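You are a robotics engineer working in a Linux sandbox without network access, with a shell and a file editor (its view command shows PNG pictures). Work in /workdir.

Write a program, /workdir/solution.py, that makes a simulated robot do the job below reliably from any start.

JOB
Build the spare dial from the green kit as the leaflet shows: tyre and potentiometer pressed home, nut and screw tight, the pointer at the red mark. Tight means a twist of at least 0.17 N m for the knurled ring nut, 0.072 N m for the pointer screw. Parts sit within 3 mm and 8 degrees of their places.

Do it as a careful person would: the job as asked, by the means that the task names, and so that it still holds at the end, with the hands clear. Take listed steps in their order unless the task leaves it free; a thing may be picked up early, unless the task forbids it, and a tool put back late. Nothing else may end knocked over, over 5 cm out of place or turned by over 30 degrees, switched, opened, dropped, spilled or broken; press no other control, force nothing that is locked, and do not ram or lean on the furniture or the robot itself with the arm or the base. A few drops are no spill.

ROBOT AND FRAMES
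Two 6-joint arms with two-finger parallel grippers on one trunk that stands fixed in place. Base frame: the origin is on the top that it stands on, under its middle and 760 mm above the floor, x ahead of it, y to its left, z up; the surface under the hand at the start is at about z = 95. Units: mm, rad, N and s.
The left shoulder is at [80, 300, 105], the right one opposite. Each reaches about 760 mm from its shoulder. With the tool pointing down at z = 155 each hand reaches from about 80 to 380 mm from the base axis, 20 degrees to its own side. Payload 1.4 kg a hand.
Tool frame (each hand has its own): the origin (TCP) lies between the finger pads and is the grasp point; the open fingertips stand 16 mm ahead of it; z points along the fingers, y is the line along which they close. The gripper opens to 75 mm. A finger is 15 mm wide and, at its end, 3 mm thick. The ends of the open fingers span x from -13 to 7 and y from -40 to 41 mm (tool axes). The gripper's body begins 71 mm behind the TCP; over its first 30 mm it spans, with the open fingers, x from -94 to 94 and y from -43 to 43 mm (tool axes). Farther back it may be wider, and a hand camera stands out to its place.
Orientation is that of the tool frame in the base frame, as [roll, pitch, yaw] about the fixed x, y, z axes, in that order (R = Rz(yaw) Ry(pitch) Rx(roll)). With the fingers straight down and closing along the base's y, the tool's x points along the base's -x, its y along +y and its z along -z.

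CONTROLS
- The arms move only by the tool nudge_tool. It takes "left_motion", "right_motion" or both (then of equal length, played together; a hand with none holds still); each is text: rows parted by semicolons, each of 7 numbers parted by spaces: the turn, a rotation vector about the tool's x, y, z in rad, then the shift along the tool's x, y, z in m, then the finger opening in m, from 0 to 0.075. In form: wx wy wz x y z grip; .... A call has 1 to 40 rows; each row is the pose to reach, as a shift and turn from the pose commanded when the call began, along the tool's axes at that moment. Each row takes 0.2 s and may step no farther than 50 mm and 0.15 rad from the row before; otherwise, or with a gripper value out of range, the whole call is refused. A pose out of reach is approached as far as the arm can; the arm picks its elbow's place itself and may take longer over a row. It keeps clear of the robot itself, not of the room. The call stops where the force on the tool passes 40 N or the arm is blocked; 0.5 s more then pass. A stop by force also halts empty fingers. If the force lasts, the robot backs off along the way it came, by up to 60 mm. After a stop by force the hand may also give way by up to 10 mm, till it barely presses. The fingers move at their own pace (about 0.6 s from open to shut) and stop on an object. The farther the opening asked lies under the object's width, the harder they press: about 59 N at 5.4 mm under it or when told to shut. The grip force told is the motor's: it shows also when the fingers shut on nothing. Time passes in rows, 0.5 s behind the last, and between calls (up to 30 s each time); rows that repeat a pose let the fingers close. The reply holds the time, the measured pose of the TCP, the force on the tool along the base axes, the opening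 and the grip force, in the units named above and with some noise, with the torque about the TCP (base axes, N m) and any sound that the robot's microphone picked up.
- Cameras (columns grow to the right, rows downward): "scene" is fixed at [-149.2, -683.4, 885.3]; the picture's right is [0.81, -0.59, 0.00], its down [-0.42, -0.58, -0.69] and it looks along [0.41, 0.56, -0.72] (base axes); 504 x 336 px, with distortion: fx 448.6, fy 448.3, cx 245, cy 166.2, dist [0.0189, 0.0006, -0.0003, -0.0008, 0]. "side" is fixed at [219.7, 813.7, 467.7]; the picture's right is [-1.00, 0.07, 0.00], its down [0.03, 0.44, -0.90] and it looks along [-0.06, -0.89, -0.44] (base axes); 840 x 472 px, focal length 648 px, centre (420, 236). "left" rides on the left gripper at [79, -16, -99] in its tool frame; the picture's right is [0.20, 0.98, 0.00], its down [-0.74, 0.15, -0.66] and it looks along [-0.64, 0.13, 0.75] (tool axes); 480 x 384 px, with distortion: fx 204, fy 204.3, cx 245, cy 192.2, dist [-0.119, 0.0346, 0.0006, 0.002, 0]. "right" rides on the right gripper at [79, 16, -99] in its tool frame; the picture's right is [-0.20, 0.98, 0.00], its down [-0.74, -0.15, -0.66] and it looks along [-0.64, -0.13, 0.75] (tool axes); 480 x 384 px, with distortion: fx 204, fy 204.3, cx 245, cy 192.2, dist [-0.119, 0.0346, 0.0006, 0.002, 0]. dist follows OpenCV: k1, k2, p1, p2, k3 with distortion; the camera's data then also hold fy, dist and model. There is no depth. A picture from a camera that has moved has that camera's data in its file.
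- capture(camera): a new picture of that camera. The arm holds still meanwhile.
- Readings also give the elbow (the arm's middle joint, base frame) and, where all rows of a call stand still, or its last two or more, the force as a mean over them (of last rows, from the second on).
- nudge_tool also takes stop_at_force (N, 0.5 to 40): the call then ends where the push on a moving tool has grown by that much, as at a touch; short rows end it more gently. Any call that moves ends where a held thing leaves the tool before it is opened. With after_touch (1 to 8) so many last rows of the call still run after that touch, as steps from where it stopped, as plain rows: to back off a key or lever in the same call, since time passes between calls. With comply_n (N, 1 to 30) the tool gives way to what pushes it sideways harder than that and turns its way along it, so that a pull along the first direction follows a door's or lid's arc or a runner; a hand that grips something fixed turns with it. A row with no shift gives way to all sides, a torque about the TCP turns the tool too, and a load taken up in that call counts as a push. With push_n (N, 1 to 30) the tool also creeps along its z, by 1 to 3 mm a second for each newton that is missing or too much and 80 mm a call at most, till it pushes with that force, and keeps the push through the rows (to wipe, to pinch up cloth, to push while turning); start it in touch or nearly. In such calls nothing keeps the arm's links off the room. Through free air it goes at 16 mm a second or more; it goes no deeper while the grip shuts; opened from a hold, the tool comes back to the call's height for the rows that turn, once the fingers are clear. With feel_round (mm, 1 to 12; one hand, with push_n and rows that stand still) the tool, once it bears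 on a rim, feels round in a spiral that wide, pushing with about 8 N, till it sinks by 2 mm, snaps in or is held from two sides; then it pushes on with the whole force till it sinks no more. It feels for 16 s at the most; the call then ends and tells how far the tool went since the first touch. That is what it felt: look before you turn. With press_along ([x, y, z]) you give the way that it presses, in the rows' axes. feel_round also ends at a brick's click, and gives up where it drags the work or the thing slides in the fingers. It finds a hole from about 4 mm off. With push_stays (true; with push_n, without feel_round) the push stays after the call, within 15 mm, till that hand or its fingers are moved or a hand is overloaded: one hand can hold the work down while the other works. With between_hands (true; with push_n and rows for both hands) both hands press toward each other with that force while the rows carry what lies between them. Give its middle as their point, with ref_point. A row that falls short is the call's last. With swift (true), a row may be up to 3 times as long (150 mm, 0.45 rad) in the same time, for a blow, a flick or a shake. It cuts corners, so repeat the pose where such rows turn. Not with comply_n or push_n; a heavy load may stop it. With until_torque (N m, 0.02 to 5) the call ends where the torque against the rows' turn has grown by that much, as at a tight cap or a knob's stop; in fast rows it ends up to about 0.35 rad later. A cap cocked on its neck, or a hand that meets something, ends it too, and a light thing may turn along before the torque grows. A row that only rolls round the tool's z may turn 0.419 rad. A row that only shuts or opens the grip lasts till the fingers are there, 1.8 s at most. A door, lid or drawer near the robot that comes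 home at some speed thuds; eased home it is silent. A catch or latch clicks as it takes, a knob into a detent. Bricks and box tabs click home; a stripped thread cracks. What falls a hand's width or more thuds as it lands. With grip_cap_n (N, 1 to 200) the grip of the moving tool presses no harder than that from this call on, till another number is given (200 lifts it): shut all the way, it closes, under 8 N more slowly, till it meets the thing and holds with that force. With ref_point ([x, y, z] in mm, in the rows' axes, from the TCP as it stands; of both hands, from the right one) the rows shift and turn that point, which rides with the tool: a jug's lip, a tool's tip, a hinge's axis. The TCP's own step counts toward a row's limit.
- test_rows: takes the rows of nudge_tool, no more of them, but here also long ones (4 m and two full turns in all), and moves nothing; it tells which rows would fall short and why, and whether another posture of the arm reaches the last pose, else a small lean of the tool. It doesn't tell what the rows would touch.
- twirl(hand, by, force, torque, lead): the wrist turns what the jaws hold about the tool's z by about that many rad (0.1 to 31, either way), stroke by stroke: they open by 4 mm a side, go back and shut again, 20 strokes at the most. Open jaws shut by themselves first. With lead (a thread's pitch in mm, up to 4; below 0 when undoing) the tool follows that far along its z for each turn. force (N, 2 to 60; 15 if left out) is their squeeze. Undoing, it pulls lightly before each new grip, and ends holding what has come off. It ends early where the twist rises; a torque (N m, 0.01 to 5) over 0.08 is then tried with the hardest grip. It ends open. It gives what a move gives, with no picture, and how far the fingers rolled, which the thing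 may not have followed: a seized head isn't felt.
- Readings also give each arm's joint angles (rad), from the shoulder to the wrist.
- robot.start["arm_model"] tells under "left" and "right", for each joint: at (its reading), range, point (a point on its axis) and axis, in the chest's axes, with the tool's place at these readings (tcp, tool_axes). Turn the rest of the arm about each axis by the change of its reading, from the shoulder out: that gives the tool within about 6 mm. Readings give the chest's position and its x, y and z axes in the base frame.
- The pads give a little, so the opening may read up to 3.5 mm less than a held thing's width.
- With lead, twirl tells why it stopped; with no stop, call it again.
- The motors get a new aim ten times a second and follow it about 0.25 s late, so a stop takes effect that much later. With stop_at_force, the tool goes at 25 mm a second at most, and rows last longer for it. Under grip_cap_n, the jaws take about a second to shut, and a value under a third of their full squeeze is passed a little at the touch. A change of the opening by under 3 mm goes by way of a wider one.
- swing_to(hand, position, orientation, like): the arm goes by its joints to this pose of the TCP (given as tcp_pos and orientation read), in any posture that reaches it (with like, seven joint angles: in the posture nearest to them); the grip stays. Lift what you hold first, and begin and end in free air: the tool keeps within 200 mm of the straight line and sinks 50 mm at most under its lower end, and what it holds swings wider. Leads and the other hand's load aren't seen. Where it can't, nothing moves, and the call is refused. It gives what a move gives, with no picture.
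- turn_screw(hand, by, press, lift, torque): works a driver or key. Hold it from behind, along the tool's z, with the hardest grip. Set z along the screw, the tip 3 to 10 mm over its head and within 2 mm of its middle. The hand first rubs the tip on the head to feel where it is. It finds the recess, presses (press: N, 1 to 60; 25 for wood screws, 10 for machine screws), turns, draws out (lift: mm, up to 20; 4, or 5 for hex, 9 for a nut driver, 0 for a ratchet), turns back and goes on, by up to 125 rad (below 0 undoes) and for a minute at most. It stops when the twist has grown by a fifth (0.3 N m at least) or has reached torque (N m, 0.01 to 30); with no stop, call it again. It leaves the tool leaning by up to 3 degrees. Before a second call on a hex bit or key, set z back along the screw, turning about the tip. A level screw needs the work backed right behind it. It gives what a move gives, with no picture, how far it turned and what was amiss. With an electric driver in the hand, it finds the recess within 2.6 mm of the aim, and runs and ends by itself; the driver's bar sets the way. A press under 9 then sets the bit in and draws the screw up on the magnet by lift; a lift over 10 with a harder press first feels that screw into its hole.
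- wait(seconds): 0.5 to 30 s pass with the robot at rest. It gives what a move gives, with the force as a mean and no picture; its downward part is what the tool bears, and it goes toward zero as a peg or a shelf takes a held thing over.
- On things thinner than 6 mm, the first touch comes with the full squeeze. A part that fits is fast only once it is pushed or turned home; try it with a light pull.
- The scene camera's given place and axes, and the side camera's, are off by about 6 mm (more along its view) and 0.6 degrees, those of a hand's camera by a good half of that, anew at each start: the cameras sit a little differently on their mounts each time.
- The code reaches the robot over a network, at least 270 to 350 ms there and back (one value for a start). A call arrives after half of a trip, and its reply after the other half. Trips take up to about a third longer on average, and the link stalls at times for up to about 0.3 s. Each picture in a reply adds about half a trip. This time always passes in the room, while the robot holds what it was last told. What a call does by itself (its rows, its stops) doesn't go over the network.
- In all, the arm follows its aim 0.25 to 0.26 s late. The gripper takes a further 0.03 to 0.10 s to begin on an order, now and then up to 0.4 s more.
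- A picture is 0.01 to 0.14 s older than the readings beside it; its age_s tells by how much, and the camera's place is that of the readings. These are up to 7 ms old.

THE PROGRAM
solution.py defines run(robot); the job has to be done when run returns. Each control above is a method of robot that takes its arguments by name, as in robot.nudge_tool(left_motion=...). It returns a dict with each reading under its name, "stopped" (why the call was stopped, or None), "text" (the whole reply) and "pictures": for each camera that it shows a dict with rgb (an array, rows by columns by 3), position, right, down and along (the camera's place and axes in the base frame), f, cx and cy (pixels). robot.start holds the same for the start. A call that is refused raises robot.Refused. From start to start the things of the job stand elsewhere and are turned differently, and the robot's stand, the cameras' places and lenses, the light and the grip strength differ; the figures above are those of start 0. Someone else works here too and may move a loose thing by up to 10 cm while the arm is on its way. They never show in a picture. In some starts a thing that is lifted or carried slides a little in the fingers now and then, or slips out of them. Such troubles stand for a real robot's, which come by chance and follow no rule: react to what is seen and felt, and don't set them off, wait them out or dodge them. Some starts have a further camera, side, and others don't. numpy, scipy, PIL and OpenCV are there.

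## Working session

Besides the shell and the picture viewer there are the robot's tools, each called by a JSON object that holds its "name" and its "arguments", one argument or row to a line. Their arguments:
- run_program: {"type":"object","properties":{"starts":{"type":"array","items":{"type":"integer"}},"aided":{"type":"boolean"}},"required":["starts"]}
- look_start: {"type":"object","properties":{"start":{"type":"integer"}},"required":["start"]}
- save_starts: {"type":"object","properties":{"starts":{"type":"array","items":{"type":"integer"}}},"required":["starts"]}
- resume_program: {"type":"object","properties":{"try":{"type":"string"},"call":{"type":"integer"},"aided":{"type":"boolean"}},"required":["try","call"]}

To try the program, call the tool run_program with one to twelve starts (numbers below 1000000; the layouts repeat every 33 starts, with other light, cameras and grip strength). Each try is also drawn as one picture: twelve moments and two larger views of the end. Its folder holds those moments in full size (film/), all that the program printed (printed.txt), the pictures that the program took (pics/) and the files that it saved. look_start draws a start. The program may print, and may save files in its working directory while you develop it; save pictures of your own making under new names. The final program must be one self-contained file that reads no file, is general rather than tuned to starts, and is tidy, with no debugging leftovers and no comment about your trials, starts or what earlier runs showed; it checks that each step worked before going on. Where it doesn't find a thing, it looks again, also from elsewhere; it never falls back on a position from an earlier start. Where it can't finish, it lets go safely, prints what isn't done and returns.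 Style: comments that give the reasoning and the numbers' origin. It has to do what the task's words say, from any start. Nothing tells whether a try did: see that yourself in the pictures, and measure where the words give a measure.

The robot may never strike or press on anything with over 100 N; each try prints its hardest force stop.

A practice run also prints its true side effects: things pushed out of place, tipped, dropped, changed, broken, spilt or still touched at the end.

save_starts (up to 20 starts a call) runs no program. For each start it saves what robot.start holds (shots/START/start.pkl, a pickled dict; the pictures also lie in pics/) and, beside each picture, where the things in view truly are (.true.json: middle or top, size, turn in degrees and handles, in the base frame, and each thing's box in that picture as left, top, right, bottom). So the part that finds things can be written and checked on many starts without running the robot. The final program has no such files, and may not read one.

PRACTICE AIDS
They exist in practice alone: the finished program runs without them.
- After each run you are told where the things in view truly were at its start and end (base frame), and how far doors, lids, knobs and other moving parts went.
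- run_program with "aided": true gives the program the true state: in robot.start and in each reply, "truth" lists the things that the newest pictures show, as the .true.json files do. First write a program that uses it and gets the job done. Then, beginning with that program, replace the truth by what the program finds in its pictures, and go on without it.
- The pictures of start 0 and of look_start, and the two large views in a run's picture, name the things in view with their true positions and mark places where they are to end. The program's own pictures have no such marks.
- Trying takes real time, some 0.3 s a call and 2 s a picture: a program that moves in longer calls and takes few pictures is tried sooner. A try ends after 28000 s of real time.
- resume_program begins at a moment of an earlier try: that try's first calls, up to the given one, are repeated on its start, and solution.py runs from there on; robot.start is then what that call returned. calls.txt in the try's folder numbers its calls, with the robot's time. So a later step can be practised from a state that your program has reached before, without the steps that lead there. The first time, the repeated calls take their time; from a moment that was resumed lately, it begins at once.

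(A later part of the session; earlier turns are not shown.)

```bash
cd /workdir; cat src/d_shapes.py; cat dev/cp.py; cat dev/mk.sh; cat dev/rec.py; cat dev/e8.py
```

```text
# ---------------------------------------------------------------------------- shapes

class Solid:
    """An upright prism. marked names its edges that show: b(ottom rim), t(op rim), s(ides)."""

    def __init__(self, z0, z1, colour, marked):
        self.z0, self.z1, self.colour, self.marked = z0, z1, colour, marked

    @property
    def rims(self):
        return [z for z, key in ((self.z0, 'b'), (self.z1, 't')) if key in self.marked]

    def raised(self, height):
        other = copy.copy(self)
        other.z0, other.z1 = self.z0 + height, self.z1 + height
        return other

    def stretch(self, eye, rays):
        """From and to which multiples of the rays they run between the solid's two heights."""
        t = (np.array([[self.z0], [self.z1]]) - eye[2]) / (rays[:, 2] + 1e-12)
        return t.min(0), t.max(0)


class Round(Solid):
    """A cylinder, or a ring where bore is given."""

    def __init__(self, radius, z0, z1, colour=None, marked='bts', bore=0.0, at=(0, 0)):
        super().__init__(z0, z1, colour, marked)
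        self.radius, self.bore, self.at = radius, bore, np.array(at, float)
        angles = np.arange(12) * np.pi / 6
        self.outline = self.at + radius * np.c_[np.cos(angles), np.sin(angles)]

    def sideways(self, xy):
        r = norm(xy - self.at)
        return np.maximum(r - self.radius, self.bore - r) if self.bore else r - self.radius

    def entry(self, eye, rays):
        """The multiple of each ray at which it first meets the solid; infinite for a miss."""
        o, d = eye[:2] - self.at, rays[:, :2]
        a, b = (d * d).sum(1) + 1e-12, d @ o

        def within(radius):
            root = b * b - a * (o @ o - radius ** 2)
            half = np.where(root > 0, np.sqrt(np.abs(root)), -np.inf)
            return (-b - half) / a, (-b + half) / a

        (t0, t1), (r0, r1), (b0, b1) = self.stretch(eye, rays), within(self.radius), within(self.bore)
        t = np.maximum(t0, r0)
        t = np.where((t > b0) & (t < b1), b1, t)
        return np.where(t < np.minimum(t1, r1), t, np.inf)

    def edges(self, eye, step):
        pieces = []
        for radius in (self.radius, self.bore)[:1 + (self.bore > 0)]:
            angles = np.linspace(0, 2 * np.pi, max(12, int(6 * radius / step)), endpoint=False)
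            out = np.c_[np.cos(angles), np.sin(angles), 0 * angles]
            pieces += [((*self.at, z) + radius * out, np.cross(EZ, out)) for z in self.rims]
        x, y = eye[:2] - self.at
        if 's' in self.marked and self.z1 - self.z0 > 3 and np.hypot(x, y) > 1.5 * self.radius:
            for a in np.arctan2(y, x) + np.array([-1, 1]) * np.arccos(self.radius / np.hypot(x, y)):
                p = self.at + self.radius * np.array([np.cos(a), np.sin(a)])
                pieces.append(line((*p, self.z0), (*p, self.z1), 1.5 * step))
        return pieces


class Block(Solid):
    """A prism over a convex outline, given anticlockwise."""

    def __init__(self, outline, z0, z1, colour=None, marked='bts'):
        super().__init__(z0, z1, colour, marked)
        self.outline = np.array(outline, float)
        sides = np.roll(self.outline, -1, 0) - self.outline
        self.normals = np.c_[sides[:, 1], -sides[:, 0]] / norm(sides)[:, None]
        self.levels = (self.outline * self.normals).sum(1)

    def sideways(self, xy):
        return (xy @ self.normals.T - self.levels).max(-1)

    def entry(self, eye, rays):
        rate = rays[:, :2] @ self.normals.T + 1e-12
        t, (t0, t1) = (self.levels - self.normals @ eye[:2]) / rate, self.stretch(eye, rays)
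        t0 = np.maximum(t0, np.where(rate < 0, t, -np.inf).max(1))
        return np.where(t0 < np.minimum(t1, np.where(rate > 0, t, np.inf).min(1)), t0, np.inf)

    def edges(self, eye, step):
        pieces = [line((*a, z), (*b, z), step) for z in self.rims
                  for a, b in zip(self.outline, np.roll(self.outline, -1, 0)) if norm(a - b) > 2.2]
        if 's' in self.marked and self.z1 - self.z0 > 4:
            pieces += [line((*p, self.z0), (*p, self.z1), 1.5 * step) for p in self.outline]
        return pieces


def box(x0, x1, y0, y1, *rest):
    return Block([(x0, y0), (x1, y0), (x1, y1), (x0, y1)], *rest)


def square(half, *rest):
    return box(-half, half, -half, half, *rest)


def handle(half, *rest):
    """A cross-section of the driver's handle: a rounded square, turned as it stands in its holder."""
    way = level((np.arange(20) + 0.5) * np.pi / 10)
    radius = half * (np.abs(way[:, :2] / (1, 0.913)) ** 2.7).sum(1) ** (-1 / 2.7)
    return Block((way * radius[:, None] @ rot(EZ * 11.7 * DEG).T)[:, :2], *rest)


def distance(solids, P):
    """How far the points P lie outside the nearest of these solids; below 0 inside."""
    nearest = np.full(P.shape[:-1], 1e3)
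    for solid in solids:
        a = solid.sideways(P[..., :2])
        b = np.maximum(solid.z0 - P[..., 2], P[..., 2] - solid.z1)
        outside = np.hypot(np.maximum(a, 0), np.maximum(b, 0))
        nearest = np.minimum(nearest, outside + np.minimum(np.maximum(a, b), 0))
    return nearest


SQUARE = (0, 90, 180, 270)
HANDLE = 72     # mm from the driver's tip to the middle of its dark grip
BITE = 4        # mm from the fingertips back to the middle of the pads' contact


@dataclass(eq=False)
class Part:
    """A thing of the kit. Its frame has the origin under its axis and, once it is mounted, lies
    like the kit's: keys toward +x, red mark and pointer toward +y."""

    name: str
    solids: list
    tips: float = 0         # the fingertips' height over its underside when it is held
    width: float = 0        # what the opening reads then
    opening: float = 0      # the opening to come in with
    entry: float = 0        # the height of its underside where it first meets the dial ...
    home: float = 0         # ... and where it is home
    snaps: bool = False     # it is pressed into a catch; the others just slide on
    flats: tuple = ()       # the headings, in degrees, at which the pads meet flat sides
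    bare: bool = False      # it is of bare steel
    keyed: bool = False     # it fits only when turned like the foot
    stand: tuple = None     # where the kit keeps it, if that is on a post or in a holder
    sunk: float = 0         # how deep it stands in that holder
    waist: float = 0        # where along its axis it is taken when it lies, if not as it stands
    proof: float = 0.55     # the match, up to 1, that it reaches in a picture and other things don't
    T: np.ndarray = None    # its pose as last seen; None while it is lost or in a hand
    views: tuple = ()       # the pictures that show it at that pose
    last: np.ndarray = None     # while it is lost: its pose before
    first: np.ndarray = None    # the pose from which it was first taken

    @property
    def hull(self):
        return np.array([(*p, z) for s in self.solids for z in (s.z0, s.z1) for p in s.outline])

    @property
    def grasp_point(self):
        return np.array([0, 0, self.tips + BITE])

    @property
    def clear(self):
        """How far back from the grasp the fingers are well clear of it."""
        return max(35, self.hull[:, 2].max() - self.tips + 8)

    def kept_at(self, T):
        return bool(self.stand) and norm(T[:2, 3] - self.stand[:2]) < 5 and tilt_of(T) < 20 * DEG

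    def lose(self):
        self.T, self.views, self.last = None, (), self.last if self.T is None else self.T

    def coloured(self, colour):
        return [solid for solid in self.solids if solid.colour == colour]


def kit_parts():
    """The parts in the leaflet's order. Their measures come from fitting these shapes to
    hand-camera pictures; holes that only show as dark patches are drawn as such."""
    return [
        Part('tyre', [Round(28.8, 1.6, 16.5, 'dark', 'bs', 19.8), Round(28, 16.5, 18, 'dark', 't', 19.8)],
             tips=3, width=56.3, opening=75, entry=36, home=18, snaps=True),
        Part('potentiometer',
             [Round(15.9, 0.8, 22.3, None, 'b'), Round(16, 22.3, 29, 'blue', 'b'),
              Round(16, 29, 29.7, None, 't'), Round(5.8, 29.7, 45, 'yellow', 'bs'),
              square(4.15, 45, 59.2, None, 'ts'),
              square(2.2, 58.9, 59.22, 'dark', 't'), box(15, 22, -9.5, 9.5, 21, 22.5, 'red', 't')],
             tips=48, width=8.1, opening=28, entry=36, home=18, snaps=True, flats=SQUARE, keyed=True,
             proof=0.42),
        Part('scale', [Round(29.2, -0.3, 4, 'white', 'bt', 6.4), box(-1, 1, 21, 26.4, 3.9, 4.02, 'red', 't')],
             tips=-3, width=56, opening=72, entry=77, home=48, keyed=True, stand=(68, 118, 24)),
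        Part('washer', [Round(11.75, 0, 2, None, 't', 6.2)],
             tips=-1.5, width=22.2, opening=36, entry=77, home=52, stand=(-30, -100, 24), bare=True,
             proof=0.5),
        Part('nut', [Round(12.3, 0.1, 9.2, 'yellow', 'bts', 6.35)],
             tips=2, width=23.6, opening=38, entry=77, home=61.6),
        Part('pointer', [square(9.65, 0.2, 15.1, 'yellow'), square(2.7, 14.9, 15.12, 'dark', 't'),
                         Block([(-3.5, 9), (3.5, 9), (1.2, 34.5), (-1.2, 34.5)], 0.1, 3.4, 'yellow')],
             tips=5.5, width=18.4, opening=36, entry=77, home=65.4, flats=SQUARE, keyed=True),
        Part('screw', [Round(2, 0, 9.8, None, 's'), Round(4.35, 9.8, 13.4, 'dark', 'bt')],
             tips=10.3, width=7.7, opening=20, entry=80.5, home=75, stand=(-30, -212, 20), sunk=10,
             waist=11.6, bare=True, proof=0.3),
        Part('screwdriver',
             [Round(2.6, 5, 12, 'dark', 'bs'), Round(3, 12, 45.1, None, 's'), Round(1, 0, 5, None, ''),
              handle(13.2, 45.1, 55.5, 'green', 'b'), handle(13.25, 55.5, 63, 'dark', 'b'),
              handle(15, 63, 74, 'dark', ''), handle(17.2, 74, 87.5, 'dark', ''),
              handle(17.35, 87.5, 91, 'green', 'b'), handle(12, 91, 96, 'green', '')],
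             tips=42, width=28.3, opening=48, entry=89, home=81, flats=(11.7, 191.7),
             stand=(65.2, 208.4, 12), sunk=38, waist=55, proof=0.45)]


FOOT = [box(-40, 40, -45, 45, 12, 18, None, 't'), Round(19.7, 18, 36, None, 't', 16.4)]
# What stands on the board, likewise measured: the nest, the posts of scale, washer and screw, the
# nut's peg and the driver's holder.
FITTINGS = [box(-49, 49, -54, 54, 0, 17), Round(12, 0, 24, at=(68, 118)),
            Round(8, 0, 24, at=(-30, -100)), Round(5, 24, 28, at=(-30, -100)),
            Round(7.5, 0, 30, at=(-30, -212)), Round(5, 0, 18, at=(-30, -156)),
            Round(13, 0, 50, at=(65.2, 208.4))]


def floor_under(P):
    """The height of the bench, the board or the foot's plate under these points."""
    xy = np.asarray(P, float)[..., :2]
    return np.maximum(*(solid.z1 * (solid.sideways(xy) < 0) for solid in (box(*BOARD, 0, BOARD_TOP), FOOT[0])))
import os,sys,types
os.makedirs('/tmp/simcwd',exist_ok=True); os.chdir('/tmp/simcwd'); sys.path.insert(0,'/workdir')
import solution as S, pickle
from solution import *
class _U2(pickle.Unpickler):
    def persistent_load(s,k): return None if k=='robot' else getattr(S,k)
def cp(run,name):
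    (job,steps,ky,*i),truth=_U2(open(f'/workdir/runs/{run}/cp_{name}.pkl','rb')).load()
    return job,{p.name:p for _,_,p in steps},truth,ky
def why(j,hand,T,way,opening,but=()):
    q=hand.reading_for(T)
    if q is None:
        q=hand.chain.inverse(inv(hand.base)@T,hand.chain.guess(inv(hand.base)@T))
        return 'noIK' if q is None else 'lim%d'%np.minimum(q-hand.chain.limits[:,0],hand.chain.limits[:,1]-q).argmin()
    off=hand.reading_for(hand.eased(shifted(T,way)),q)
    if off is None: return 'noOff'
    return str(j.room(hand,[q,(q+off)/2,off],opening,but,True).min(0).round(0))+' lee%.2f'%hand.chain.leeway(q)
import cv2
def crop(v,part,Ts,others=(),R=40,k=4):
    c=np.clip(v.project(apply(Ts[0],part.hull.mean(0))),R,v.size-R).astype(int)
    im=cv2.resize((255*(v.rgb[c[1]-R:c[1]+R,c[0]-R:c[0]+R]/255.)**.7).astype(np.uint8),None,fx=k,fy=k,interpolation=cv2.INTER_CUBIC)
    for T,col in zip(Ts,((255,0,0),(0,0,255),(255,0,255))):
        o=Outline(v,part,T,others)
        if len(o.P):
            for p in (o.pixels(T)[0]-c+R+.5)*k: cv2.circle(im,tuple(map(int,p)),1,col,-1)
    return im
def sheet(ims,n=4,name='a'):
    ims=ims+[ims[0]*0]*(-len(ims)%n); cv2.imwrite(f'/workdir/v/{name}.png',np.vstack([np.hstack(ims[i:i+n]) for i in range(0,len(ims),n)])[...,::-1])
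def views(run,a=0,b=9999):
    L=pickle.load(open(f'/workdir/runs/{run}/log.pkl','rb')); out=[]
    for i,e in enumerate(L):
        if e['name']=='capture' and 'T' in e and a<=i<=b:
            v=View(list(e['r']['pictures'].values())[0]); v.__dict__.update({k:e[k] for k in e if k not in('r','kw','name')}); v.i=i
            t=e['r'].get('truth'); v.truth={x['name']:x for x in ((t['things'] if isinstance(t,dict) else t) if t else [])}
            h=Hand.__new__(Hand); h.camera_seat=lambda:v.seat; h.seatings=1; h.width=v.width; h.hide_gripper(v); out.append(v)
    return out
#!/bin/bash
# mk.sh experiment.py : a development build
cd /workdir; cat src/[a-y]_*.py dev/rec.py dev/$1 > solution.py; python3 -m py_compile solution.py; date


# ---- development only: records every call
import pickle, time, traceback
np.set_printoptions(precision=2, suppress=True, linewidth=170)
class Recorder:
    def __init__(s, robot):
        s.robot, s.start, s.Refused, s.log = robot, robot.start, robot.Refused, [dict(name='start', r=robot.start)]
        s.truth = {}; s.see(robot.start)
    def see(s, r):
        t = r.get('truth')
        if t:
            for x in (t['things'] if isinstance(t, dict) else t): s.truth[x['name']] = x
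    def __getattr__(s, name):
        def call(**kw):
            r = getattr(s.robot, name)(**kw)
            s.log.append(dict(name=name, kw=kw, r=r)); s.see(r)
            return r
        return call
    def mark(s, **kw): s.log[-1].update(kw)
    def save(s): pickle.dump(s.log, open('log.pkl', 'wb'))
def run(robot):
    global REC
    REC = Recorder(robot); t0 = time.time()
    try: main(REC)
    except Exception: traceback.print_exc(file=__import__('sys').stdout)
    finally:
        REC.save(); print('real', round(time.time()-t0), 'cpu', round(time.process_time()))
TN={'tyre':'small tyre','potentiometer':'spare potentiometer','nut':'knurled ring nut','pointer':'spare pointer knob','scale':'scale disc','washer':'dial washer','screw':'pointer screw'}
def true_place(t,name,ky):
    c=np.array(t['centre'])-[265,ky,0]; T=upright((c[0],c[1],t['foot_top_z'][0]),(t['yaw']+90)*DEG)
    return T@pose({'pointer':(0,-12.5,0),'potentiometer':(-3,0,0)}.get(name,(0,0,0)))
def extra(r):
    return ' / '.join(l for l in r['text'].split('\n') if not l.startswith(('left','right','chest','time','stops so')))
class _P(pickle.Pickler):
    def persistent_id(s, o): return 'robot' if isinstance(o, Recorder) else o.__name__ if isinstance(o, type) and o.__name__ in globals() and o.__module__ == __name__ else None
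class _U(pickle.Unpickler):
    def persistent_load(s, k): return REC if k == 'robot' else globals()[k]
def checkpoint(name, obj):
    _P(open(f'cp_{name}.pkl', 'wb')).dump((obj, REC.truth)); print(f'[{name} at call {len(REC.log)-1}]')
def restore(path):
    obj, REC.truth = _U(open(path, 'rb')).load(); return obj
import sys, glob, os
STEP, KY, ID, NL, LIMIT, T0, LINE = [0], [50], {}, [0], 1900, [0], []
VERB = open('verbose.txt', 'w')
def say(*a): print(*a, file=VERB, flush=True)
def note(*a): say(*a); LINE.append(' '.join(map(str, a)).strip())
def brief(r): return (r.get('heard') or '') + ' ' + (extra(r)[:50] if r['stopped'] or 'out of reach' in r['text'] else '')
def instrument(robot):
    look0, send0 = Hand.look, Hand.send
    N = lambda: len(robot.log) - 1
    def look(h):
        hold = h.hold if h.held else None
        v = look0(h)
        robot.mark(tag=sys._getframe(2).f_code.co_name+' '+str(STEP[0]), T=v.T, tool=v.tool, side=h.side, width=h.width, seat=h.camera_seat(), hold=h.hold if h.held else None, held=h.held and h.held.name, located=v.located)
        if not v.located:
            NL[0] += 1
            (note if NL[0] < 4 else say)(f'[NL{N()}]')
        if h.reply['time'] > T0[0] + LIMIT: raise SystemError('time limit')
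        if hold is not None and norm(between(hold, h.hold)[:3]) > .7: (say if h.held.name == 'screwdriver' else note)(f'[hold{N()}', (between(hold, h.hold)*[1,1,1,57,57,57]).round().astype(int), ']')
        return v
    def send(h, aims, openings=None, **o):
        try: return send0(h, aims, openings, **o)
        finally:
            r = h.reply; fn = sys._getframe(2).f_code.co_name
            robot.mark(fn=fn, tool=h.tool, side=h.side)
            if r['stopped'] and 'stop_at_force' not in o and 'until_torque' not in o or r.get('heard') or 'out of reach' in r['text']:
                (say if fn in ('press', 'lower') and 'snap' in (r.get('heard') or '') else note)('[%d %s %s]' % (N(), fn, brief(r)))
    Hand.look, Hand.send = look, send
    def wrap_(cls, name, after):
        f = getattr(cls, name)
        def g(*a, **k):
            r = f(*a, **k); after(r, *a, **k); return r
        setattr(cls, name, g)
    def tr(name):
        t = robot.truth.get(TN.get(name, 'green stubby screwdriver'))
        return '' if not t else f"true {np.array(t['centre'])-[265,KY[0],0]} {wrap((t['yaw']+90)*DEG)/DEG:.0f} t{t['tilt']} z{t['foot_top_z'][0]}"
    def took(h, j, p):
        say(f'  take{N()} {h.side[0]} hd{heading_of(h.tool)/DEG:.0f} tilt{np.arccos(-h.tool[2,2])/DEG:.0f} w{h.width} hold', apply(h.hold, (0,0,p.tips)))
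        LINE.append(h.side[0] + (f'/{np.arccos(-h.tool[2,2])/DEG:.0f}' if h.tool[2,2] > -.99 else ''))
    wrap_(Handler, 'take', took)
    def lowered(r, j, h, T, f):
        say(f'  lower{N()} hd{heading_of(h.tool)/DEG:.0f}', (h.load[:3,3]-np.r_[T[:2,3],0]).round(1), 'S' if h.reply['stopped'] else '-'); LINE.append('v')
    wrap_(Handler, 'lower', lowered)
    wrap_(Handler, 'stand_up', lambda r, j, h: note('stood'))
    wrap_(Scout, 'find', lambda r, j, p: p.views and ID.get(p.name) is not p.views[0] and (ID.update({p.name: p.views[0]}), say(f'  found{N()} {p.name[:7]}', p.T[:3,3], f'{yaw_of(p.T)/DEG:.0f} t{tilt_of(p.T)/DEG:.0f}', tr(p.name))))
    def seat(r, j, v, p, goal):
        say('  seat', r[0][0], r[1][0], r[1][1][2,3], tr(p.name)); LINE.append(f'{r[0][0]*100:.0f}:{r[1][0]*100:.0f}')
    wrap_(Job, 'heights_seen', seat)
    def swept(r, j, h, mid, end, step, op, **k):
        if k: say(f'  sweep{N()} {r} {step} w{h.width}', tr('nut')); LINE.append('S' if r else '-')
    wrap_(Job, 'sweep', swept)
    wrap_(Job, 'scale_turn', lambda r, j, v: note('sc%.0f' % (r/DEG) + ('/%.0f' % (robot.truth['scale disc']['yaw']+90) if 'scale disc' in robot.truth else '')))
    def bit(r, j, h, z, *a, **k):
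        if k:
            t = robot.truth.get('pointer screw', {}); LINE.append('S' if r else '-')
            say(f"  bit{N()} {k['until_torque']} {'S' if r else '-'} turn{j.bit_turn(h):.2f}", (h.load[:3,3]-j.dial.T[:3,3]).round(1), f'tilt{np.arccos(-h.tool[2,2])/DEG:.0f} F{h.reply[h.side+"_force"][2]}', h.hold[:3,3].round(1), t.get('yaw'), t.get('foot_top_z'))
    wrap_(Job, 'turn_bit', bit)
    return tr
def key(r): return str([np.round(r[k], 1).tolist() for k in ('time', 'left_tcp_pos', 'right_tcp_pos')])
class REC0: start = None
def flush():
    sys.stdout.write(' '.join(LINE).replace('- -', '--').replace('- -', '--').replace('v v', 'vv').replace('v v', 'vv') + '\n'); LINE.clear()
def save_cp(robot, job, steps, i, name):
    _P(open(f'cp_{name}.pkl', 'wb')).dump(((job, steps, KY[0], i), REC.truth))
    open(f'cp_{name}.txt', 'w').write(key(next(e['r'] for e in robot.log[::-1] if 'left_tcp_pos' in e['r'])))
    return max(i for i, e in enumerate(robot.log) if 'left_tcp_pos' in e['r'])
def main(robot):
    global print
    print0 = print
    print = lambda *a, **k: print0(*a, **k) if k else note('<', *a, f'@{len(robot.log)-1}>')
    T0[0] = robot.start['time']
    if T0[0] > 1: REC0.start = pickle.load(open('/workdir/shots/0/start.pkl', 'rb'))
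    tr = instrument(robot)
    if T0[0] > 1:
        for f in sorted(glob.glob('/workdir/runs/*/cp_*.txt'))[::-1]:
            if np.abs(np.hstack(eval(open(f).read())) - np.hstack(eval(key(robot.start)))).max() < 2.5: break
        else: raise SystemError('no checkpoint')
        job, steps, KY[0], *first = restore(f[:-3]+'pkl'); first = first[0] if first else int(f[-5])
        fresh = {p.name: p for p in kit_parts()}
        for i, (name, step, part) in enumerate(steps):
            for k in ('solids','tips','width','opening','entry','home','snaps','flats','keyed','stand','proof','sunk','waist','bare'):
                setattr(part, k, getattr(fresh[part.name], k))
        job.named = {p.name: p for _, _, p in steps}; steps = job.steps()
        for o, f in [(job, Job(REC0, np.eye(4)))] + list(zip(job.hands, Job(REC0, np.eye(4)).hands)):
            if not hasattr(o, 'sightings'): o.sightings = 5
            for k, v in f.__dict__.items(): o.__dict__.setdefault(k, v)
        for h in job.hands: h.sounds = job.sounds
    else:
        st = robot.start
        kit = find_board([View(st['pictures'][c]) for c in ('scene','side') if c in st['pictures']])
        KY[0] = 50*round(kit[1,3]/50)
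        job = Job(robot, kit); job.survey(); steps = job.steps(); first = 0
        for p in job.parts:
            if not p.stand and p.T is None: note('not in survey', p.name)
    rec0, count = Job.recover, [0]
    def recover(j, p):
        count[0] += 1
        note(f'(cp@{save_cp(robot, job, steps, i, "t%d" % count[0])})'); rec0(j, p)
    Job.recover = recover
    try:
        if 'prepare' in globals(): first = prepare(robot, job, steps, first)
        for i, (name, step, part) in enumerate(steps):
            if i < first: continue
            STEP[0] = name
            note(f"|{i}@{save_cp(robot, job, steps, i, i)}"); say(name, max(h.reply['time'] for h in job.hands))
            job.persist(step, part, tries=6)
            job.persist(job.keep_home, job.named['potentiometer'], tries=2)
            if i == globals().get('LAST'): return
        job.rest()
        note('DONE')
    except Trouble:
        note('GIVEUP'); job.rest()
    finally:
        flush()
```

```bash
cd /workdir; cat src/e_see.py
```

```text
# ---------------------------------------------------------------------------- seeing the parts

COLOURS = ['yellow', 'blue', 'red', 'green', 'dark', 'white']
# The board as the backdrop of the parts, set a little low so that it never hides their lower rims.
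BACKDROP = Part('board', [box(*BOARD, 0, BOARD_TOP - 3, 'green')] + FITTINGS[1:], T=np.eye(4))
# The nest's corners and the printed words, which are no bigger than the smallest parts.
PATCHES = Part('patches', [box(*sorted(sx * np.array(xs)), *sorted(sy * np.array(ys)), 11, 17)
                           for sx, sy in product((-1, 1), (-1, 1))
                           for xs, ys in (((22, 49), (45, 54)), ((40, 49), (27, 54)))]
               + [box(*np.ravel([P.min(0) - 1, P.max(0) + 1], 'F')[:4], 11, 13) for P in WORD_POINTS],
               T=np.eye(4))
FAR = 420       # mm from the camera; beyond, a nut has too few pixels to be told from a pointer


def tints(c):
    """How much of each of the COLOURS a pixel has, so scaled that a step of 1 is beyond doubt."""
    R, G, B = np.moveaxis(c, -1, 0)
    total = R + G + B + 15
    light = np.log(total)
    return np.stack([(R + G - 2 * B) / total / 0.1, (B - G) / total / 0.05, (R - G) / total / 0.04,
                     (G - R) / total / 0.05, -light / 0.2, light / 0.08], -1)


def colour_cast(view):
    """The tints of grey in this picture: nearly all that is not green in it is grey."""
    c = view.img[::6, ::6].reshape(-1, 3)
    return np.median(tints(c[greenness(c) <= np.percentile(greenness(c), 40)]), 0)


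def first_hits(eye, P, part, T, others):
    """For rays from eye through P, in the frame of the part at T: at which multiple of its length
    each first meets a solid, and that solid's colour as a row of flags."""
    scene = [(solid, np.eye(4)) for solid in part.solids]
    for other in others:
        A = inv(other.T) @ T
        scene += [(solid, A) for solid in other.solids]
    hits = np.array([s.entry(apply(A, eye), (P - eye) @ A[:3, :3].T) for s, A in scene])
    hits[hits < 0] = np.inf
    palette = np.array([[solid.colour == c for c in COLOURS] for solid, _ in scene], float)
    return hits.min(0), palette[hits.argmin(0)] * np.isfinite(hits.min(0))[:, None]


class Outline:
    """The edges of a part at the pose T that a view shows, with the colours due on their sides."""

    def __init__(self, view, part, T, others=()):
        eye = apply(inv(T), view.T[:3, 3])
        px = norm(eye) / view.f[0]                      # the size of a pixel there, in mm
        P, D = joined([piece for solid in part.solids for piece in solid.edges(eye, 2.5 * px)])
        side = np.cross(P - eye, D)
        side *= 0.7 * px / (norm(side)[:, None] + 1e-9)
        first, colours = first_hits(eye, np.vstack([P, P - side, P + side]), part, T, others)
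        _, before, behind = colours.reshape(3, len(P), -1)
        uv, n = across(view, apply(T, P), D @ T[:3, :3].T)
        clear = first[:len(P)] > 1 - 0.4 / norm(eye)    # nothing lies before the edge
        k = clear & view.shows(uv - n) & view.shows(uv + n)
        self.view, self.P, self.D, self.due = view, P[k], D[k], (before - behind)[k]
        if part.bare:
            self.due[self.due[:, 3] != 0, 4] = 0    # it may glare, and the green tells enough
        self.due /= np.maximum(np.abs(self.due).sum(1, keepdims=True), 1)
        self.coloured = self.due.any(1)
        self.in_sight = k.sum() / max(clear.sum(), 0.3 * len(P))

    def pixels(self, T):
        return across(self.view, apply(T, self.P), self.D @ T[:3, :3].T)

    def agrees(self, before, behind):
        """For colours of shape (edge points, any, 3): whether they step as they should."""
        step = ((tints(before) - tints(behind)) * self.due[:, None]).sum(-1)
        return ~self.coloured[:, None] | (step > 1)

    def marks(self, T, reach):
        """Edge points, and the pixels and normals of the edges found next to them."""
        uv, n = self.pixels(T)
        offset, strength = find_edges(self.view, uv, n, reach, self.agrees)
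        uv = uv + offset[:, None] * n
        k = (strength > 0) & self.view.shows(uv)
        return self.P[k], uv[k], n[k]

    def scores(self, T, shifts):
        """How well the picture bears the outline out when that is shifted by so many px: 0 to 1."""
        uv, n = self.pixels(T)
        before, behind = (self.view.colours((uv + 1.3 * s * n)[:, None] + shifts) for s in (-1, 1))
        strength = norm(before - behind) / (norm(before + behind) / 2 + 25)
        weight = np.where(self.coloured, 1, 0.4)
        return weight @ (np.minimum(strength / 0.15, 1) * self.agrees(before, behind)) / weight.sum()


def fit_part(views, part, T, cov, others=(), reaches=(3, 2), start=None):
    """The part's pose from its edges and a prior, and the share of its edges that were found."""
    outlines = []

    def measure(T, reach):
        outlines[:] = [o for o in (Outline(v, part, T, others) for v in views) if len(o.P)]
        marks = [(o.view, *o.marks(T, reach)) for o in outlines]

        def errors(T):
            return np.concatenate([[]] + [((view.project(apply(T, P)) - uv) * n).sum(1)
                                          for view, P, uv, n in marks])
        return errors, 0.9

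    T, _, errors = fit_pose(T, cov, measure, reaches, start)
    return T, (np.abs(errors) < 0.8).sum() / max(sum(len(o.P) for o in outlines), 20)


def slide_search(view, part, guesses, span, others=()):
    """The guesses, each slid level by up to span mm to where it fits best; the best first."""
    found = []
    for T in guesses:
        outline = Outline(view, part, T, others)
        if outline.in_sight > 0.4 and len(outline.P) > 10:
            middle = apply(T, outline.P.mean(0))
            step = 1.4 * norm(middle - view.T[:3, 3]) / view.f[0]
            r = np.arange(-(span // step), span // step + 1) * step
            ways = np.array([(x, y, 0) for x in r for y in r if np.hypot(x, y) <= span])
            scores = outline.scores(T, view.project(middle + ways) - view.project(middle))
            found.append((scores.max(), shifted(T, ways[scores.argmax()])))
    return [T for _, T in sorted(found, key=lambda f: -f[0])]


def contrast(found, covered, heights):
    """How clearly, up to 1, the covered pixels stand out from the plain surfaces behind them, which
    their heights tell apart. Steel mirrors the room: it may be dark or glaring, but is never green."""
    odd = np.full(len(found), np.nan)
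    for height in np.unique(heights):
        k = heights == height
        if (k & ~covered).sum() >= 20:
            usual = np.median(found[k & ~covered], 0)
            change = (found[k] - usual)
            # On the green a shadow changes the light but not the hue.
            change = -change[:, 3] / usual[3] if usual[3] > 1.5 else norm(change[:, [0, 4]]) / 2
            change = np.clip(1.6 * change - 0.3, 0, 1)
            if change[~covered[k]].mean() < 0.4:
                odd[k] = change
    inside, outside = (odd[np.isfinite(odd) & side] for side in (covered, ~covered))
    if len(inside) < max(10, 0.3 * covered.sum()):
        return 0.0
    return max(inside.mean() - 2 * outside.mean(), 0)


def likeness(view, part, T, others=()):
    """How well the part's colours lie where the pose T has them, and not round it: up to 1."""
    eye, hull = apply(inv(T), view.T[:3, 3]), part.hull
    middle = (hull.min(0) + hull.max(0)) / 2
    axes = view.T[:3, :2].T @ T[:3, :3]                 # the picture's, in the part's frame
    ray = (middle - eye) / norm(middle - eye)
    axes = np.linalg.qr((axes - np.outer(axes @ ray, ray)).T)[0].T
    extent = (hull - middle) @ axes.T
    grid = np.meshgrid(*np.linspace(extent.min(0) - 6, extent.max(0) + 6, 40).T)
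    P = middle + np.reshape(grid, (2, -1)).T @ axes
    uv = view.project(apply(T, P))
    k = view.shows(uv, 0)
    if k.sum() < 300:
        return 0.0
    depth, due = first_hits(eye, P[k], part, T, others)
    found = tints(view.colours(uv[k][None])[0]) - colour_cast(view)
    # On the dial, or sunk in its post, it has too little of a plain surface round it.
    if part.bare and norm(T[:2, 3]) > 5 and not (part.sunk and part.kept_at(T)):
        behind = first_hits(eye, P[k], Part('', []), T, [*others, PATCHES])[0]
        heights = apply(T, eye + (P[k] - eye) * np.minimum(behind, 9)[:, None])[:, 2]
        return contrast(found, depth < behind, np.round(np.maximum(heights, 0)))
    found[:, :2] = np.clip(found[:, :2] - 0.8, 0, 1.5)  # yellow and blue are there or not
    own = [i for i in (0, 1) if part.coloured(COLOURS[i])]
    own = own or [i for i in (3, 4, 5) if (i == 3 or part.coloured(COLOURS[i])) and due[:, i].std() > 0.1]
    fits = [np.mean((due[:, i] - due[:, i].mean()) * found[:, i])
            / (due[:, i].std() * found[:, i].std() + 1e-3) for i in own]
    if part.name == 'screwdriver' and not stands(T):     # the handle alone looks alike end for end
        shank, grip = Part('shank', part.solids[:3], bare=True), Part('handle', part.solids[3:], T=T)
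        fits += [likeness(view, shank, T, [*others, grip])] * len(fits)
    return max(np.mean(fits or 0.6), 0)


def turned_by_red(views, part, T, others=()):
    """T turned about the part's axis to where its red mark or copper tab shows, and whether it was
    seen. Where the mark is hidden, it counts that it shows nowhere else."""
    mark = part.coloured('red')[0]
    P = np.array([(*p, mark.z1) for p in mark.outline])
    P = np.vstack([(2 * P + P.mean(0)) / 3, (P + np.roll(P, 1, 0) + P.mean(0)) / 3])
    turns = np.arange(0, 360, 2) * DEG
    P = np.vstack([P @ rot(EZ * turn).T for turn in turns])
    plain = Part(part.name, [solid for solid in part.solids if solid is not mark])
    votes = np.full(len(turns), 1e-3)
    for view in views:
        uv = view.project(apply(T, P))
        seen = view.shows(uv) & (first_hits(apply(inv(T), view.T[:3, 3]), P, plain, T, others)[0] > 1)
        if seen.any():
            c = tints(view.colours(uv[None])[0])
            red = np.minimum(c[:, 2], c[:, 2] + 1 - 0.6 * c[:, 0])      # brass is not red
            red = red - max(np.percentile(red[seen], 70), colour_cast(view)[2])
            votes += (seen * np.clip(red - 0.4, -0.2, 2)).reshape(len(turns), -1).mean(1)
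    peak = np.maximum(votes - 0.6 * votes.max(), 0) * (np.cos(turns - turns[votes.argmax()]) > 0.7)
    best = np.angle(peak @ np.exp(1j * turns) + 1e-9 * np.exp(1j * turns[votes.argmax()]))
    return T @ upright((0, 0, 0), best), votes.max()


def stands(T):
    return tilt_of(T) < 6 * DEG


def rested(part, T, deck=0):
    """T raised or lowered until the part rests on the bench, the board or a level as high as deck."""
    rims = [np.linspace((*a, z), (*b, z), 5) for solid in part.solids for z in (solid.z0, solid.z1)
            for a, b in zip(solid.outline, np.roll(solid.outline, 1, 0))]
    P = apply(T, np.vstack(rims + [(0, 0, 0)]))
    return shifted(T, EZ * (np.maximum(floor_under(P), deck) - P[:, 2]).max())


def postures(part, fallen):
    """The ways in which a part may lie: upright, or else propped on an edge or on its side."""
    yaws = np.arange(0, 360, 20)
    if not fallen:      # screw and driver do not stand on their tips
        return [rot(EZ * yaw * DEG) for yaw in (yaws if part.flats else [0]) if not part.sunk]
    leans = {'pointer': [(tilt, roll) for tilt in (20, 40) for roll in range(0, 360, 45)]
             + [(90, 0), (90, 90), (90, 270), (180, 0)],
             'potentiometer': [(90, 45), (90, 135)], 'screw': [(76, 0)], 'nut': [(15, 0), (35, 0), (90, 0)],
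             'screwdriver': [(tilt, 11.7) for tilt in (45, 65, 85, 105)]}.get(part.name, [(15, 0), (35, 0)])
    return [rot(EZ * yaw * DEG) @ rot(EX * tilt * DEG) @ rot(EZ * roll * DEG)
            for yaw in yaws for tilt, roll in leans]


def odd_spots(view, part, others):
    """Pixels where something stands out from bench or board that no known thing explains."""
    known = copy.copy(view)
    known.hidden = view.hidden.copy()
    for other in [*others] + [PATCHES] * part.bare:
        for solid in other.solids[other is BACKDROP:]:
            hide(known, apply(other.T, Part('', [solid]).hull), margin=1)
    for stretch in zip(RED_LEAD, RED_LEAD[1:]):
        hide(known, stretch, margin=4)
    cell = 2.0
    grid = np.stack(np.broadcast_arrays(np.arange(-230, 160, cell)[:, None],
                                        np.arange(-400, 380, cell), BOARD_TOP), -1)
    uv = view.project(grid)
    c = view.colours(uv)
    odd = tints(c) - tints(cv2.medianBlur(c.astype(np.uint8), 51).astype(np.float32))
    odd = np.clip((odd[..., 0] if part.coloured('yellow') else norm(odd[..., 3:5])) - 0.8, 0, 3)
    shown = known.shows(uv)
    if part.bare:       # on the board any speck that is not green; the bench has more of its own
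        rim, green = box(*BOARD, 0, 0).sideways(grid[..., :2]), tints(c)[..., 3]
        usual = np.median(green[(rim < 0) & view.shows(uv)])
        odd = np.where(rim < 0, np.clip(usual - green - 1, 0, 3), 0.2 * odd) * (np.abs(rim - 4) > 7)
    odd = cv2.GaussianBlur((odd * shown).astype(np.float32), (0, 0), np.ptp(part.hull[:, 0]) / 3 / cell)
    peaks = np.argwhere((odd == cv2.dilate(odd, np.ones((13, 13)))) & (odd > 0.15))
    peaks = [(i, j) for i, j in peaks if norm(grid[i, j] - view.T[:3, 3]) < FAR]
    return [uv[p] for p in sorted(peaks, key=lambda p: -odd[p])[:5]]


def refit(views, part, T, others, slack=4):
    """Fits a loose part from near T. Returns how well the newest view bears it out, up to 1, and
    the pose. One that stands is kept level and placed by the newest picture alone, so that the
    hand meets it as its own camera sees it."""
    if stands(T):
        cov = spread((slack, slack, 0.2), (0.1, 0.1, 15 if part.flats else 0.1))
        T, share = fit_part(views[-1:], part, upright(T[:3, 3], yaw_of(T)), cov, others)
    else:       # washer and screw show too little to tell their height and tilt
        cov = spread((2, 2, 0.3), (2, 2, 20)) if part.bare else spread(3, 8)
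        T, share = fit_part(views, part, T, cov, others, (4, 3, 2))
    return np.sqrt(share * likeness(views[-1], part, T, others)), T


def borne_out(views, part, T, others):
    """How well all these views bear out the pose T. The whole part from nearby counts the most,
    and a glimpse of its corner, which many poses match, is not enough."""
    weights = [Outline(view, part, T, others).in_sight ** 2
               * min(1, 250 / norm(view.T[:3, 3] - T[:3, 3])) ** 3 for view in views]
    weights, qualities = np.array([(w, refit([view], part, T, others, 2)[0] if w > 0.01 else 0)
                                   for w, view in zip(weights, views)]).T
    mean = weights @ qualities / (weights.sum() + 0.03)
    # Many a speck passes for washer or screw from one side, but hardly from two.
    return min(mean, np.sort([0, *qualities])[-2]) if part.bare else mean


def search(view, part, others, fallen, deck=0):
    """The best match of a part in this view, given as by refit: anywhere on the bench or, with
    deck, on the dial's top at that height."""
    middle = (0, 0, HANDLE) if part.name == 'screwdriver' else part.hull.mean(0)    # what stands out
    best, turns = (0, None), postures(part, fallen)
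    if not turns:
        return best
    round_axis = 19 * level(np.arange(6) * np.pi / 3) + (deck + middle[2]) * EZ
    for uv in view.project(round_axis) if deck else odd_spots(view, part, others):
        guesses = []
        for R in turns:
            T = pose(view.on_plane(uv, max(deck, BOARD_TOP)), R)
            for _ in range(2):
                at = apply(rested(part, T, deck), middle)
                T = shifted(T, (view.on_plane(uv, at[2]) - at) * (1, 1, 0))
            guesses.append(rested(part, T, deck))
        span = 8 + 0.3 * np.ptp(part.hull[:, 0])
        guesses = slide_search(view, part, guesses, span, others)[:24]
        for T in sorted(guesses, key=lambda T: -likeness(view, part, T, others))[:5 if fallen else 2]:
            for _ in range(2):
                quality, T = refit([view], part, rested(part, T, deck), others)
            if quality > best[0] and -4 < T[2, 3] - rested(part, T, deck)[2, 3] < 7:    # the nest is 5 high
                best = (quality, T)
    return best


def pivoting(hold, point, axis, degrees):
    """The covariance of a pose that may turn by so much about an axis through one of its points."""
    way = np.r_[np.cross(axis, hold[:3, 3] - apply(hold, point)), axis]
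    return np.outer(way, way) * (degrees * DEG) ** 2


def see_hold(view, part, hold):
    """The pose of a held part in the tool's frame, which is the view's.

    A part slides down by its weight or pivots between the pads. The fit is good to 1 mm and so is
    the pose known from gripping, so only a clear change counts. Washer and screw show too little.
    The driver rocks on the bulge of its handle, and stands out far enough for a fit to 0.3 mm."""
    if part.name in ('washer', 'screw'):
        return hold
    driver = part.name == 'screwdriver'
    middle = (0, 0, HANDLE + 6) if driver else part.grasp_point
    cov = spread((0.15, 0.15, 3), 0.2) + pivoting(hold, middle, EY, 4)
    if driver:
        cov += spread((1.5, 0.3, 0), (0, 0, 3)) + pivoting(hold, middle, EX, 2)
    fits = [fit_part([view], part, hold, cov, (), (6, 4, 3, 2)[1 - driver:], shifted(hold, z * EZ))
            for z in (0, 4, 8)]
    if driver and max(share for _, share in fits) < 0.5:        # its handle is long enough to slide far
        fits += [fit_part([view], part, start, cov, (), (6, 4, 3, 2))
                 for start in (shifted(hold, z * EZ) for z in range(12, 50, 4))]
    T, share = max(fits, key=lambda fit: fit[1] + 0.08 * (fit is fits[0]))
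    slide, turn = (apply(T, middle) - apply(hold, middle))[2], norm(between(hold, T)[3:])
    if share < 0.45 or not driver and slide < 2.2 and turn < 3.5 * DEG:
        return hold
    return T if driver else shifted(T, -min(slide, 0) * EZ)
```

```bash
cd /workdir; cat src/b_board.py | head -80; cut -c1-260 runs/034_start148/calls.txt | sed -n '285,300p'; ls runs/034_start148/pics | sed -n '150,175p'; cat runs/034_start148/pics/$(ls runs/034_start148/pics | grep json | sed -n 100p)
```

```text
# ---------------------------------------------------------------------------- the kit's board
# Everything is planned in the kit's frame: origin on the bench under the hub, x toward the
# leaflet, y to the left. The measures come from fitting edges in many hand-camera pictures.

BOARD = (-85.0, 125.0, -250.0, 250.0)    # x from, x to, y from, y to
BOARD_TOP = 12.0
NEST = (48.5, 53.5, 25.5, 8.0, 17.0)     # its four corners: outer x, outer y, length, width, top
# The printed words: text, middle x, middle y, type size (mm to the em).
WORDS = [('DIAL', 114.0, 15.5, 17.4), ('KIT', 114.0, -22.0, 17.4), ('SCALE', 22.0, 119.0, 9.6),
         ('SCREWDRIVER', 39.5, 209.5, 7.0), ('POINTER', 27.0, -125.5, 9.8),
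         ('POTENTIOMETER', -69.5, 201.0, 7.7), ('TYRE', -69.5, 119.0, 9.6),
         ('WASHER', -70.0, -100.0, 9.6), ('RING NUT', -70.0, -158.0, 9.6),
         ('SCREW', -69.5, -212.0, 9.6)]
# The print is a bold grotesque; these are its letters' widths in thousandths of an em.
LETTER_WIDTH = dict(E=667, G=778, I=278, L=611, M=833, O=778, P=667, S=667, T=611, V=667, W=944,
                    Y=667, **{' ': 278})


def word_points(text, x, y, size):
    """Points that cover the ink of a printed word, drawn with OpenCV's stroke font."""
    scale, strips = 0.03, []                       # px to a thousandth of an em
    for letter in text:
        width = LETTER_WIDTH.get(letter, 722)
        left = 5 if letter in 'ATVWY' else 45 if letter in 'CGOS' else 70
        right = 70 if letter in 'HIMNU' else 45 if letter in 'CDEGOPS' else 10
        strip = np.zeros((round(716 * scale), round(width * scale)), np.uint8)
        if letter != ' ':
            ink = cv2.putText(np.zeros((160, 160), np.uint8), letter, (25, 130), 0, 4, 255, 19)
            u, v, w, h = cv2.boundingRect(ink)
            a, b = round(left * scale), round((width - right) * scale)
            strip[:, a:b] = cv2.resize(ink[v:v + h, u:u + w], (b - a, len(strip)),
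                                       interpolation=cv2.INTER_AREA)
        strips.append(strip)
    ink = np.hstack(strips)
    at = (np.argwhere(ink > 127) + 0.5 - np.array(ink.shape) / 2) * size / 1000 / scale
    return np.c_[x - at[:, 0], y - at[:, 1], np.full(len(at), BOARD_TOP)]


WORD_POINTS = [word_points(*word) for word in WORDS]


def find_word(view, points, T, reach):
    """How far the word is, in px, from where the camera pose T shows it; None if it isn't seen."""
    uv = view.project(points, T)
    if not view.shows(uv, reach + 4).all() or np.linalg.eigvalsh(np.cov(uv.T))[0] < 0.8:
        return None
    low = np.floor(uv.min(0)).astype(int) - 3
    size = np.ceil(uv.max(0)).astype(int) + 4 - low
    fine = np.zeros(size[::-1] * 4, np.float32)
    at = ((uv - low + 0.5) * 4).astype(int)
    np.add.at(fine, (at[:, 1], at[:, 0]), 1)
    ink = cv2.resize(cv2.GaussianBlur(fine, (0, 0), 3.4), tuple(size), interpolation=cv2.INTER_AREA)
    outline = cv2.fillConvexPoly(np.zeros(size[::-1], np.uint8),
                                 cv2.convexHull(np.round(uv - low).astype(np.int32)), 1)
    outline = cv2.dilate(outline, np.ones((5, 5), np.uint8))
    (u0, v0), (u1, v1) = low - reach, low + size + reach
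    if min(u0, v0) < 0 or u1 > view.size[0] or v1 > view.size[1]:
        return None
    window = np.log(view.img[v0:v1, u0:u1, 0] + 20)    # red parts white from green best
    match = np.nan_to_num(cv2.matchTemplate(window, ink, cv2.TM_CCOEFF_NORMED, mask=outline),
                          posinf=0, neginf=0)
    v, u = np.unravel_index(match.argmax(), match.shape)
    if match[v, u] < 0.65 or min(u, v) == 0 or max(u, v) == 2 * reach:
        return None
    m = match[v - 1:v + 2, u - 1:u + 2].astype(float)
    mixed = (m[0, 0] + m[2, 2] - m[0, 2] - m[2, 0]) / 4
    curve = np.array([[m[1, 0] - 2 * m[1, 1] + m[1, 2], mixed],
                      [mixed, m[0, 1] - 2 * m[1, 1] + m[2, 1]]]) - 1e-4 * np.eye(2)
    peak = -np.linalg.solve(curve, np.array([m[1, 2] - m[1, 0], m[2, 1] - m[0, 1]]) / 2)
    return np.array([u, v]) - reach + np.clip(peak, -1, 1)


def board_edges(eye):
    """Where the green ends, seen from eye: the board's rim and the nest. Green lies on the left."""
    x0, x1, y0, y1 = BOARD
    corners = [(x, y, BOARD_TOP) for x, y in ((x0, y0), (x1, y0), (x1, y1), (x0, y1))]
    pieces = [line(a, b, 6, 3) for a, b in zip(corners, corners[1:] + corners[:1])]
    X, Y, length, width, top = NEST
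285 564.8 s nudge_tool
286 565.9 s nudge_tool
287 567.0 s nudge_tool
288 568.1 s nudge_tool
289 569.4 s nudge_tool
290 571.2 s nudge_tool
291 571.7 s capture
292 575.0 s nudge_tool
293 575.5 s capture
294 576.9 s nudge_tool
295 578.1 s nudge_tool
296 578.4 s capture
297 579.9 s nudge_tool
298 581.0 s nudge_tool
299 582.1 s nudge_tool
300 583.2 s nudge_tool
206_left.png
210_left.json
210_left.png
213_left.json
213_left.png
217_left.json
217_left.png
220_left.json
220_left.png
223_left.json
223_left.png
227_left.json
227_left.png
230_left.json
230_left.png
234_left.json
234_left.png
237_left.json
237_left.png
240_left.json
240_left.png
248_left.json
248_left.png
250_left.json
250_left.png
252_left.json
{"position": [217.3, 122.6, 212.8], "right": [0.85, 0.526, 0.0272], "down": [0.3906, -0.6642, 0.6374], "along": [0.3533, -0.5313, -0.77], "f": 204.0, "cx": 245.0, "cy": 192.2, "fy": 204.3, "dist": [-0.119, 0.0346, 0.0006, 0.002, 0], "model": "radial", "age_s": 0.033}
```

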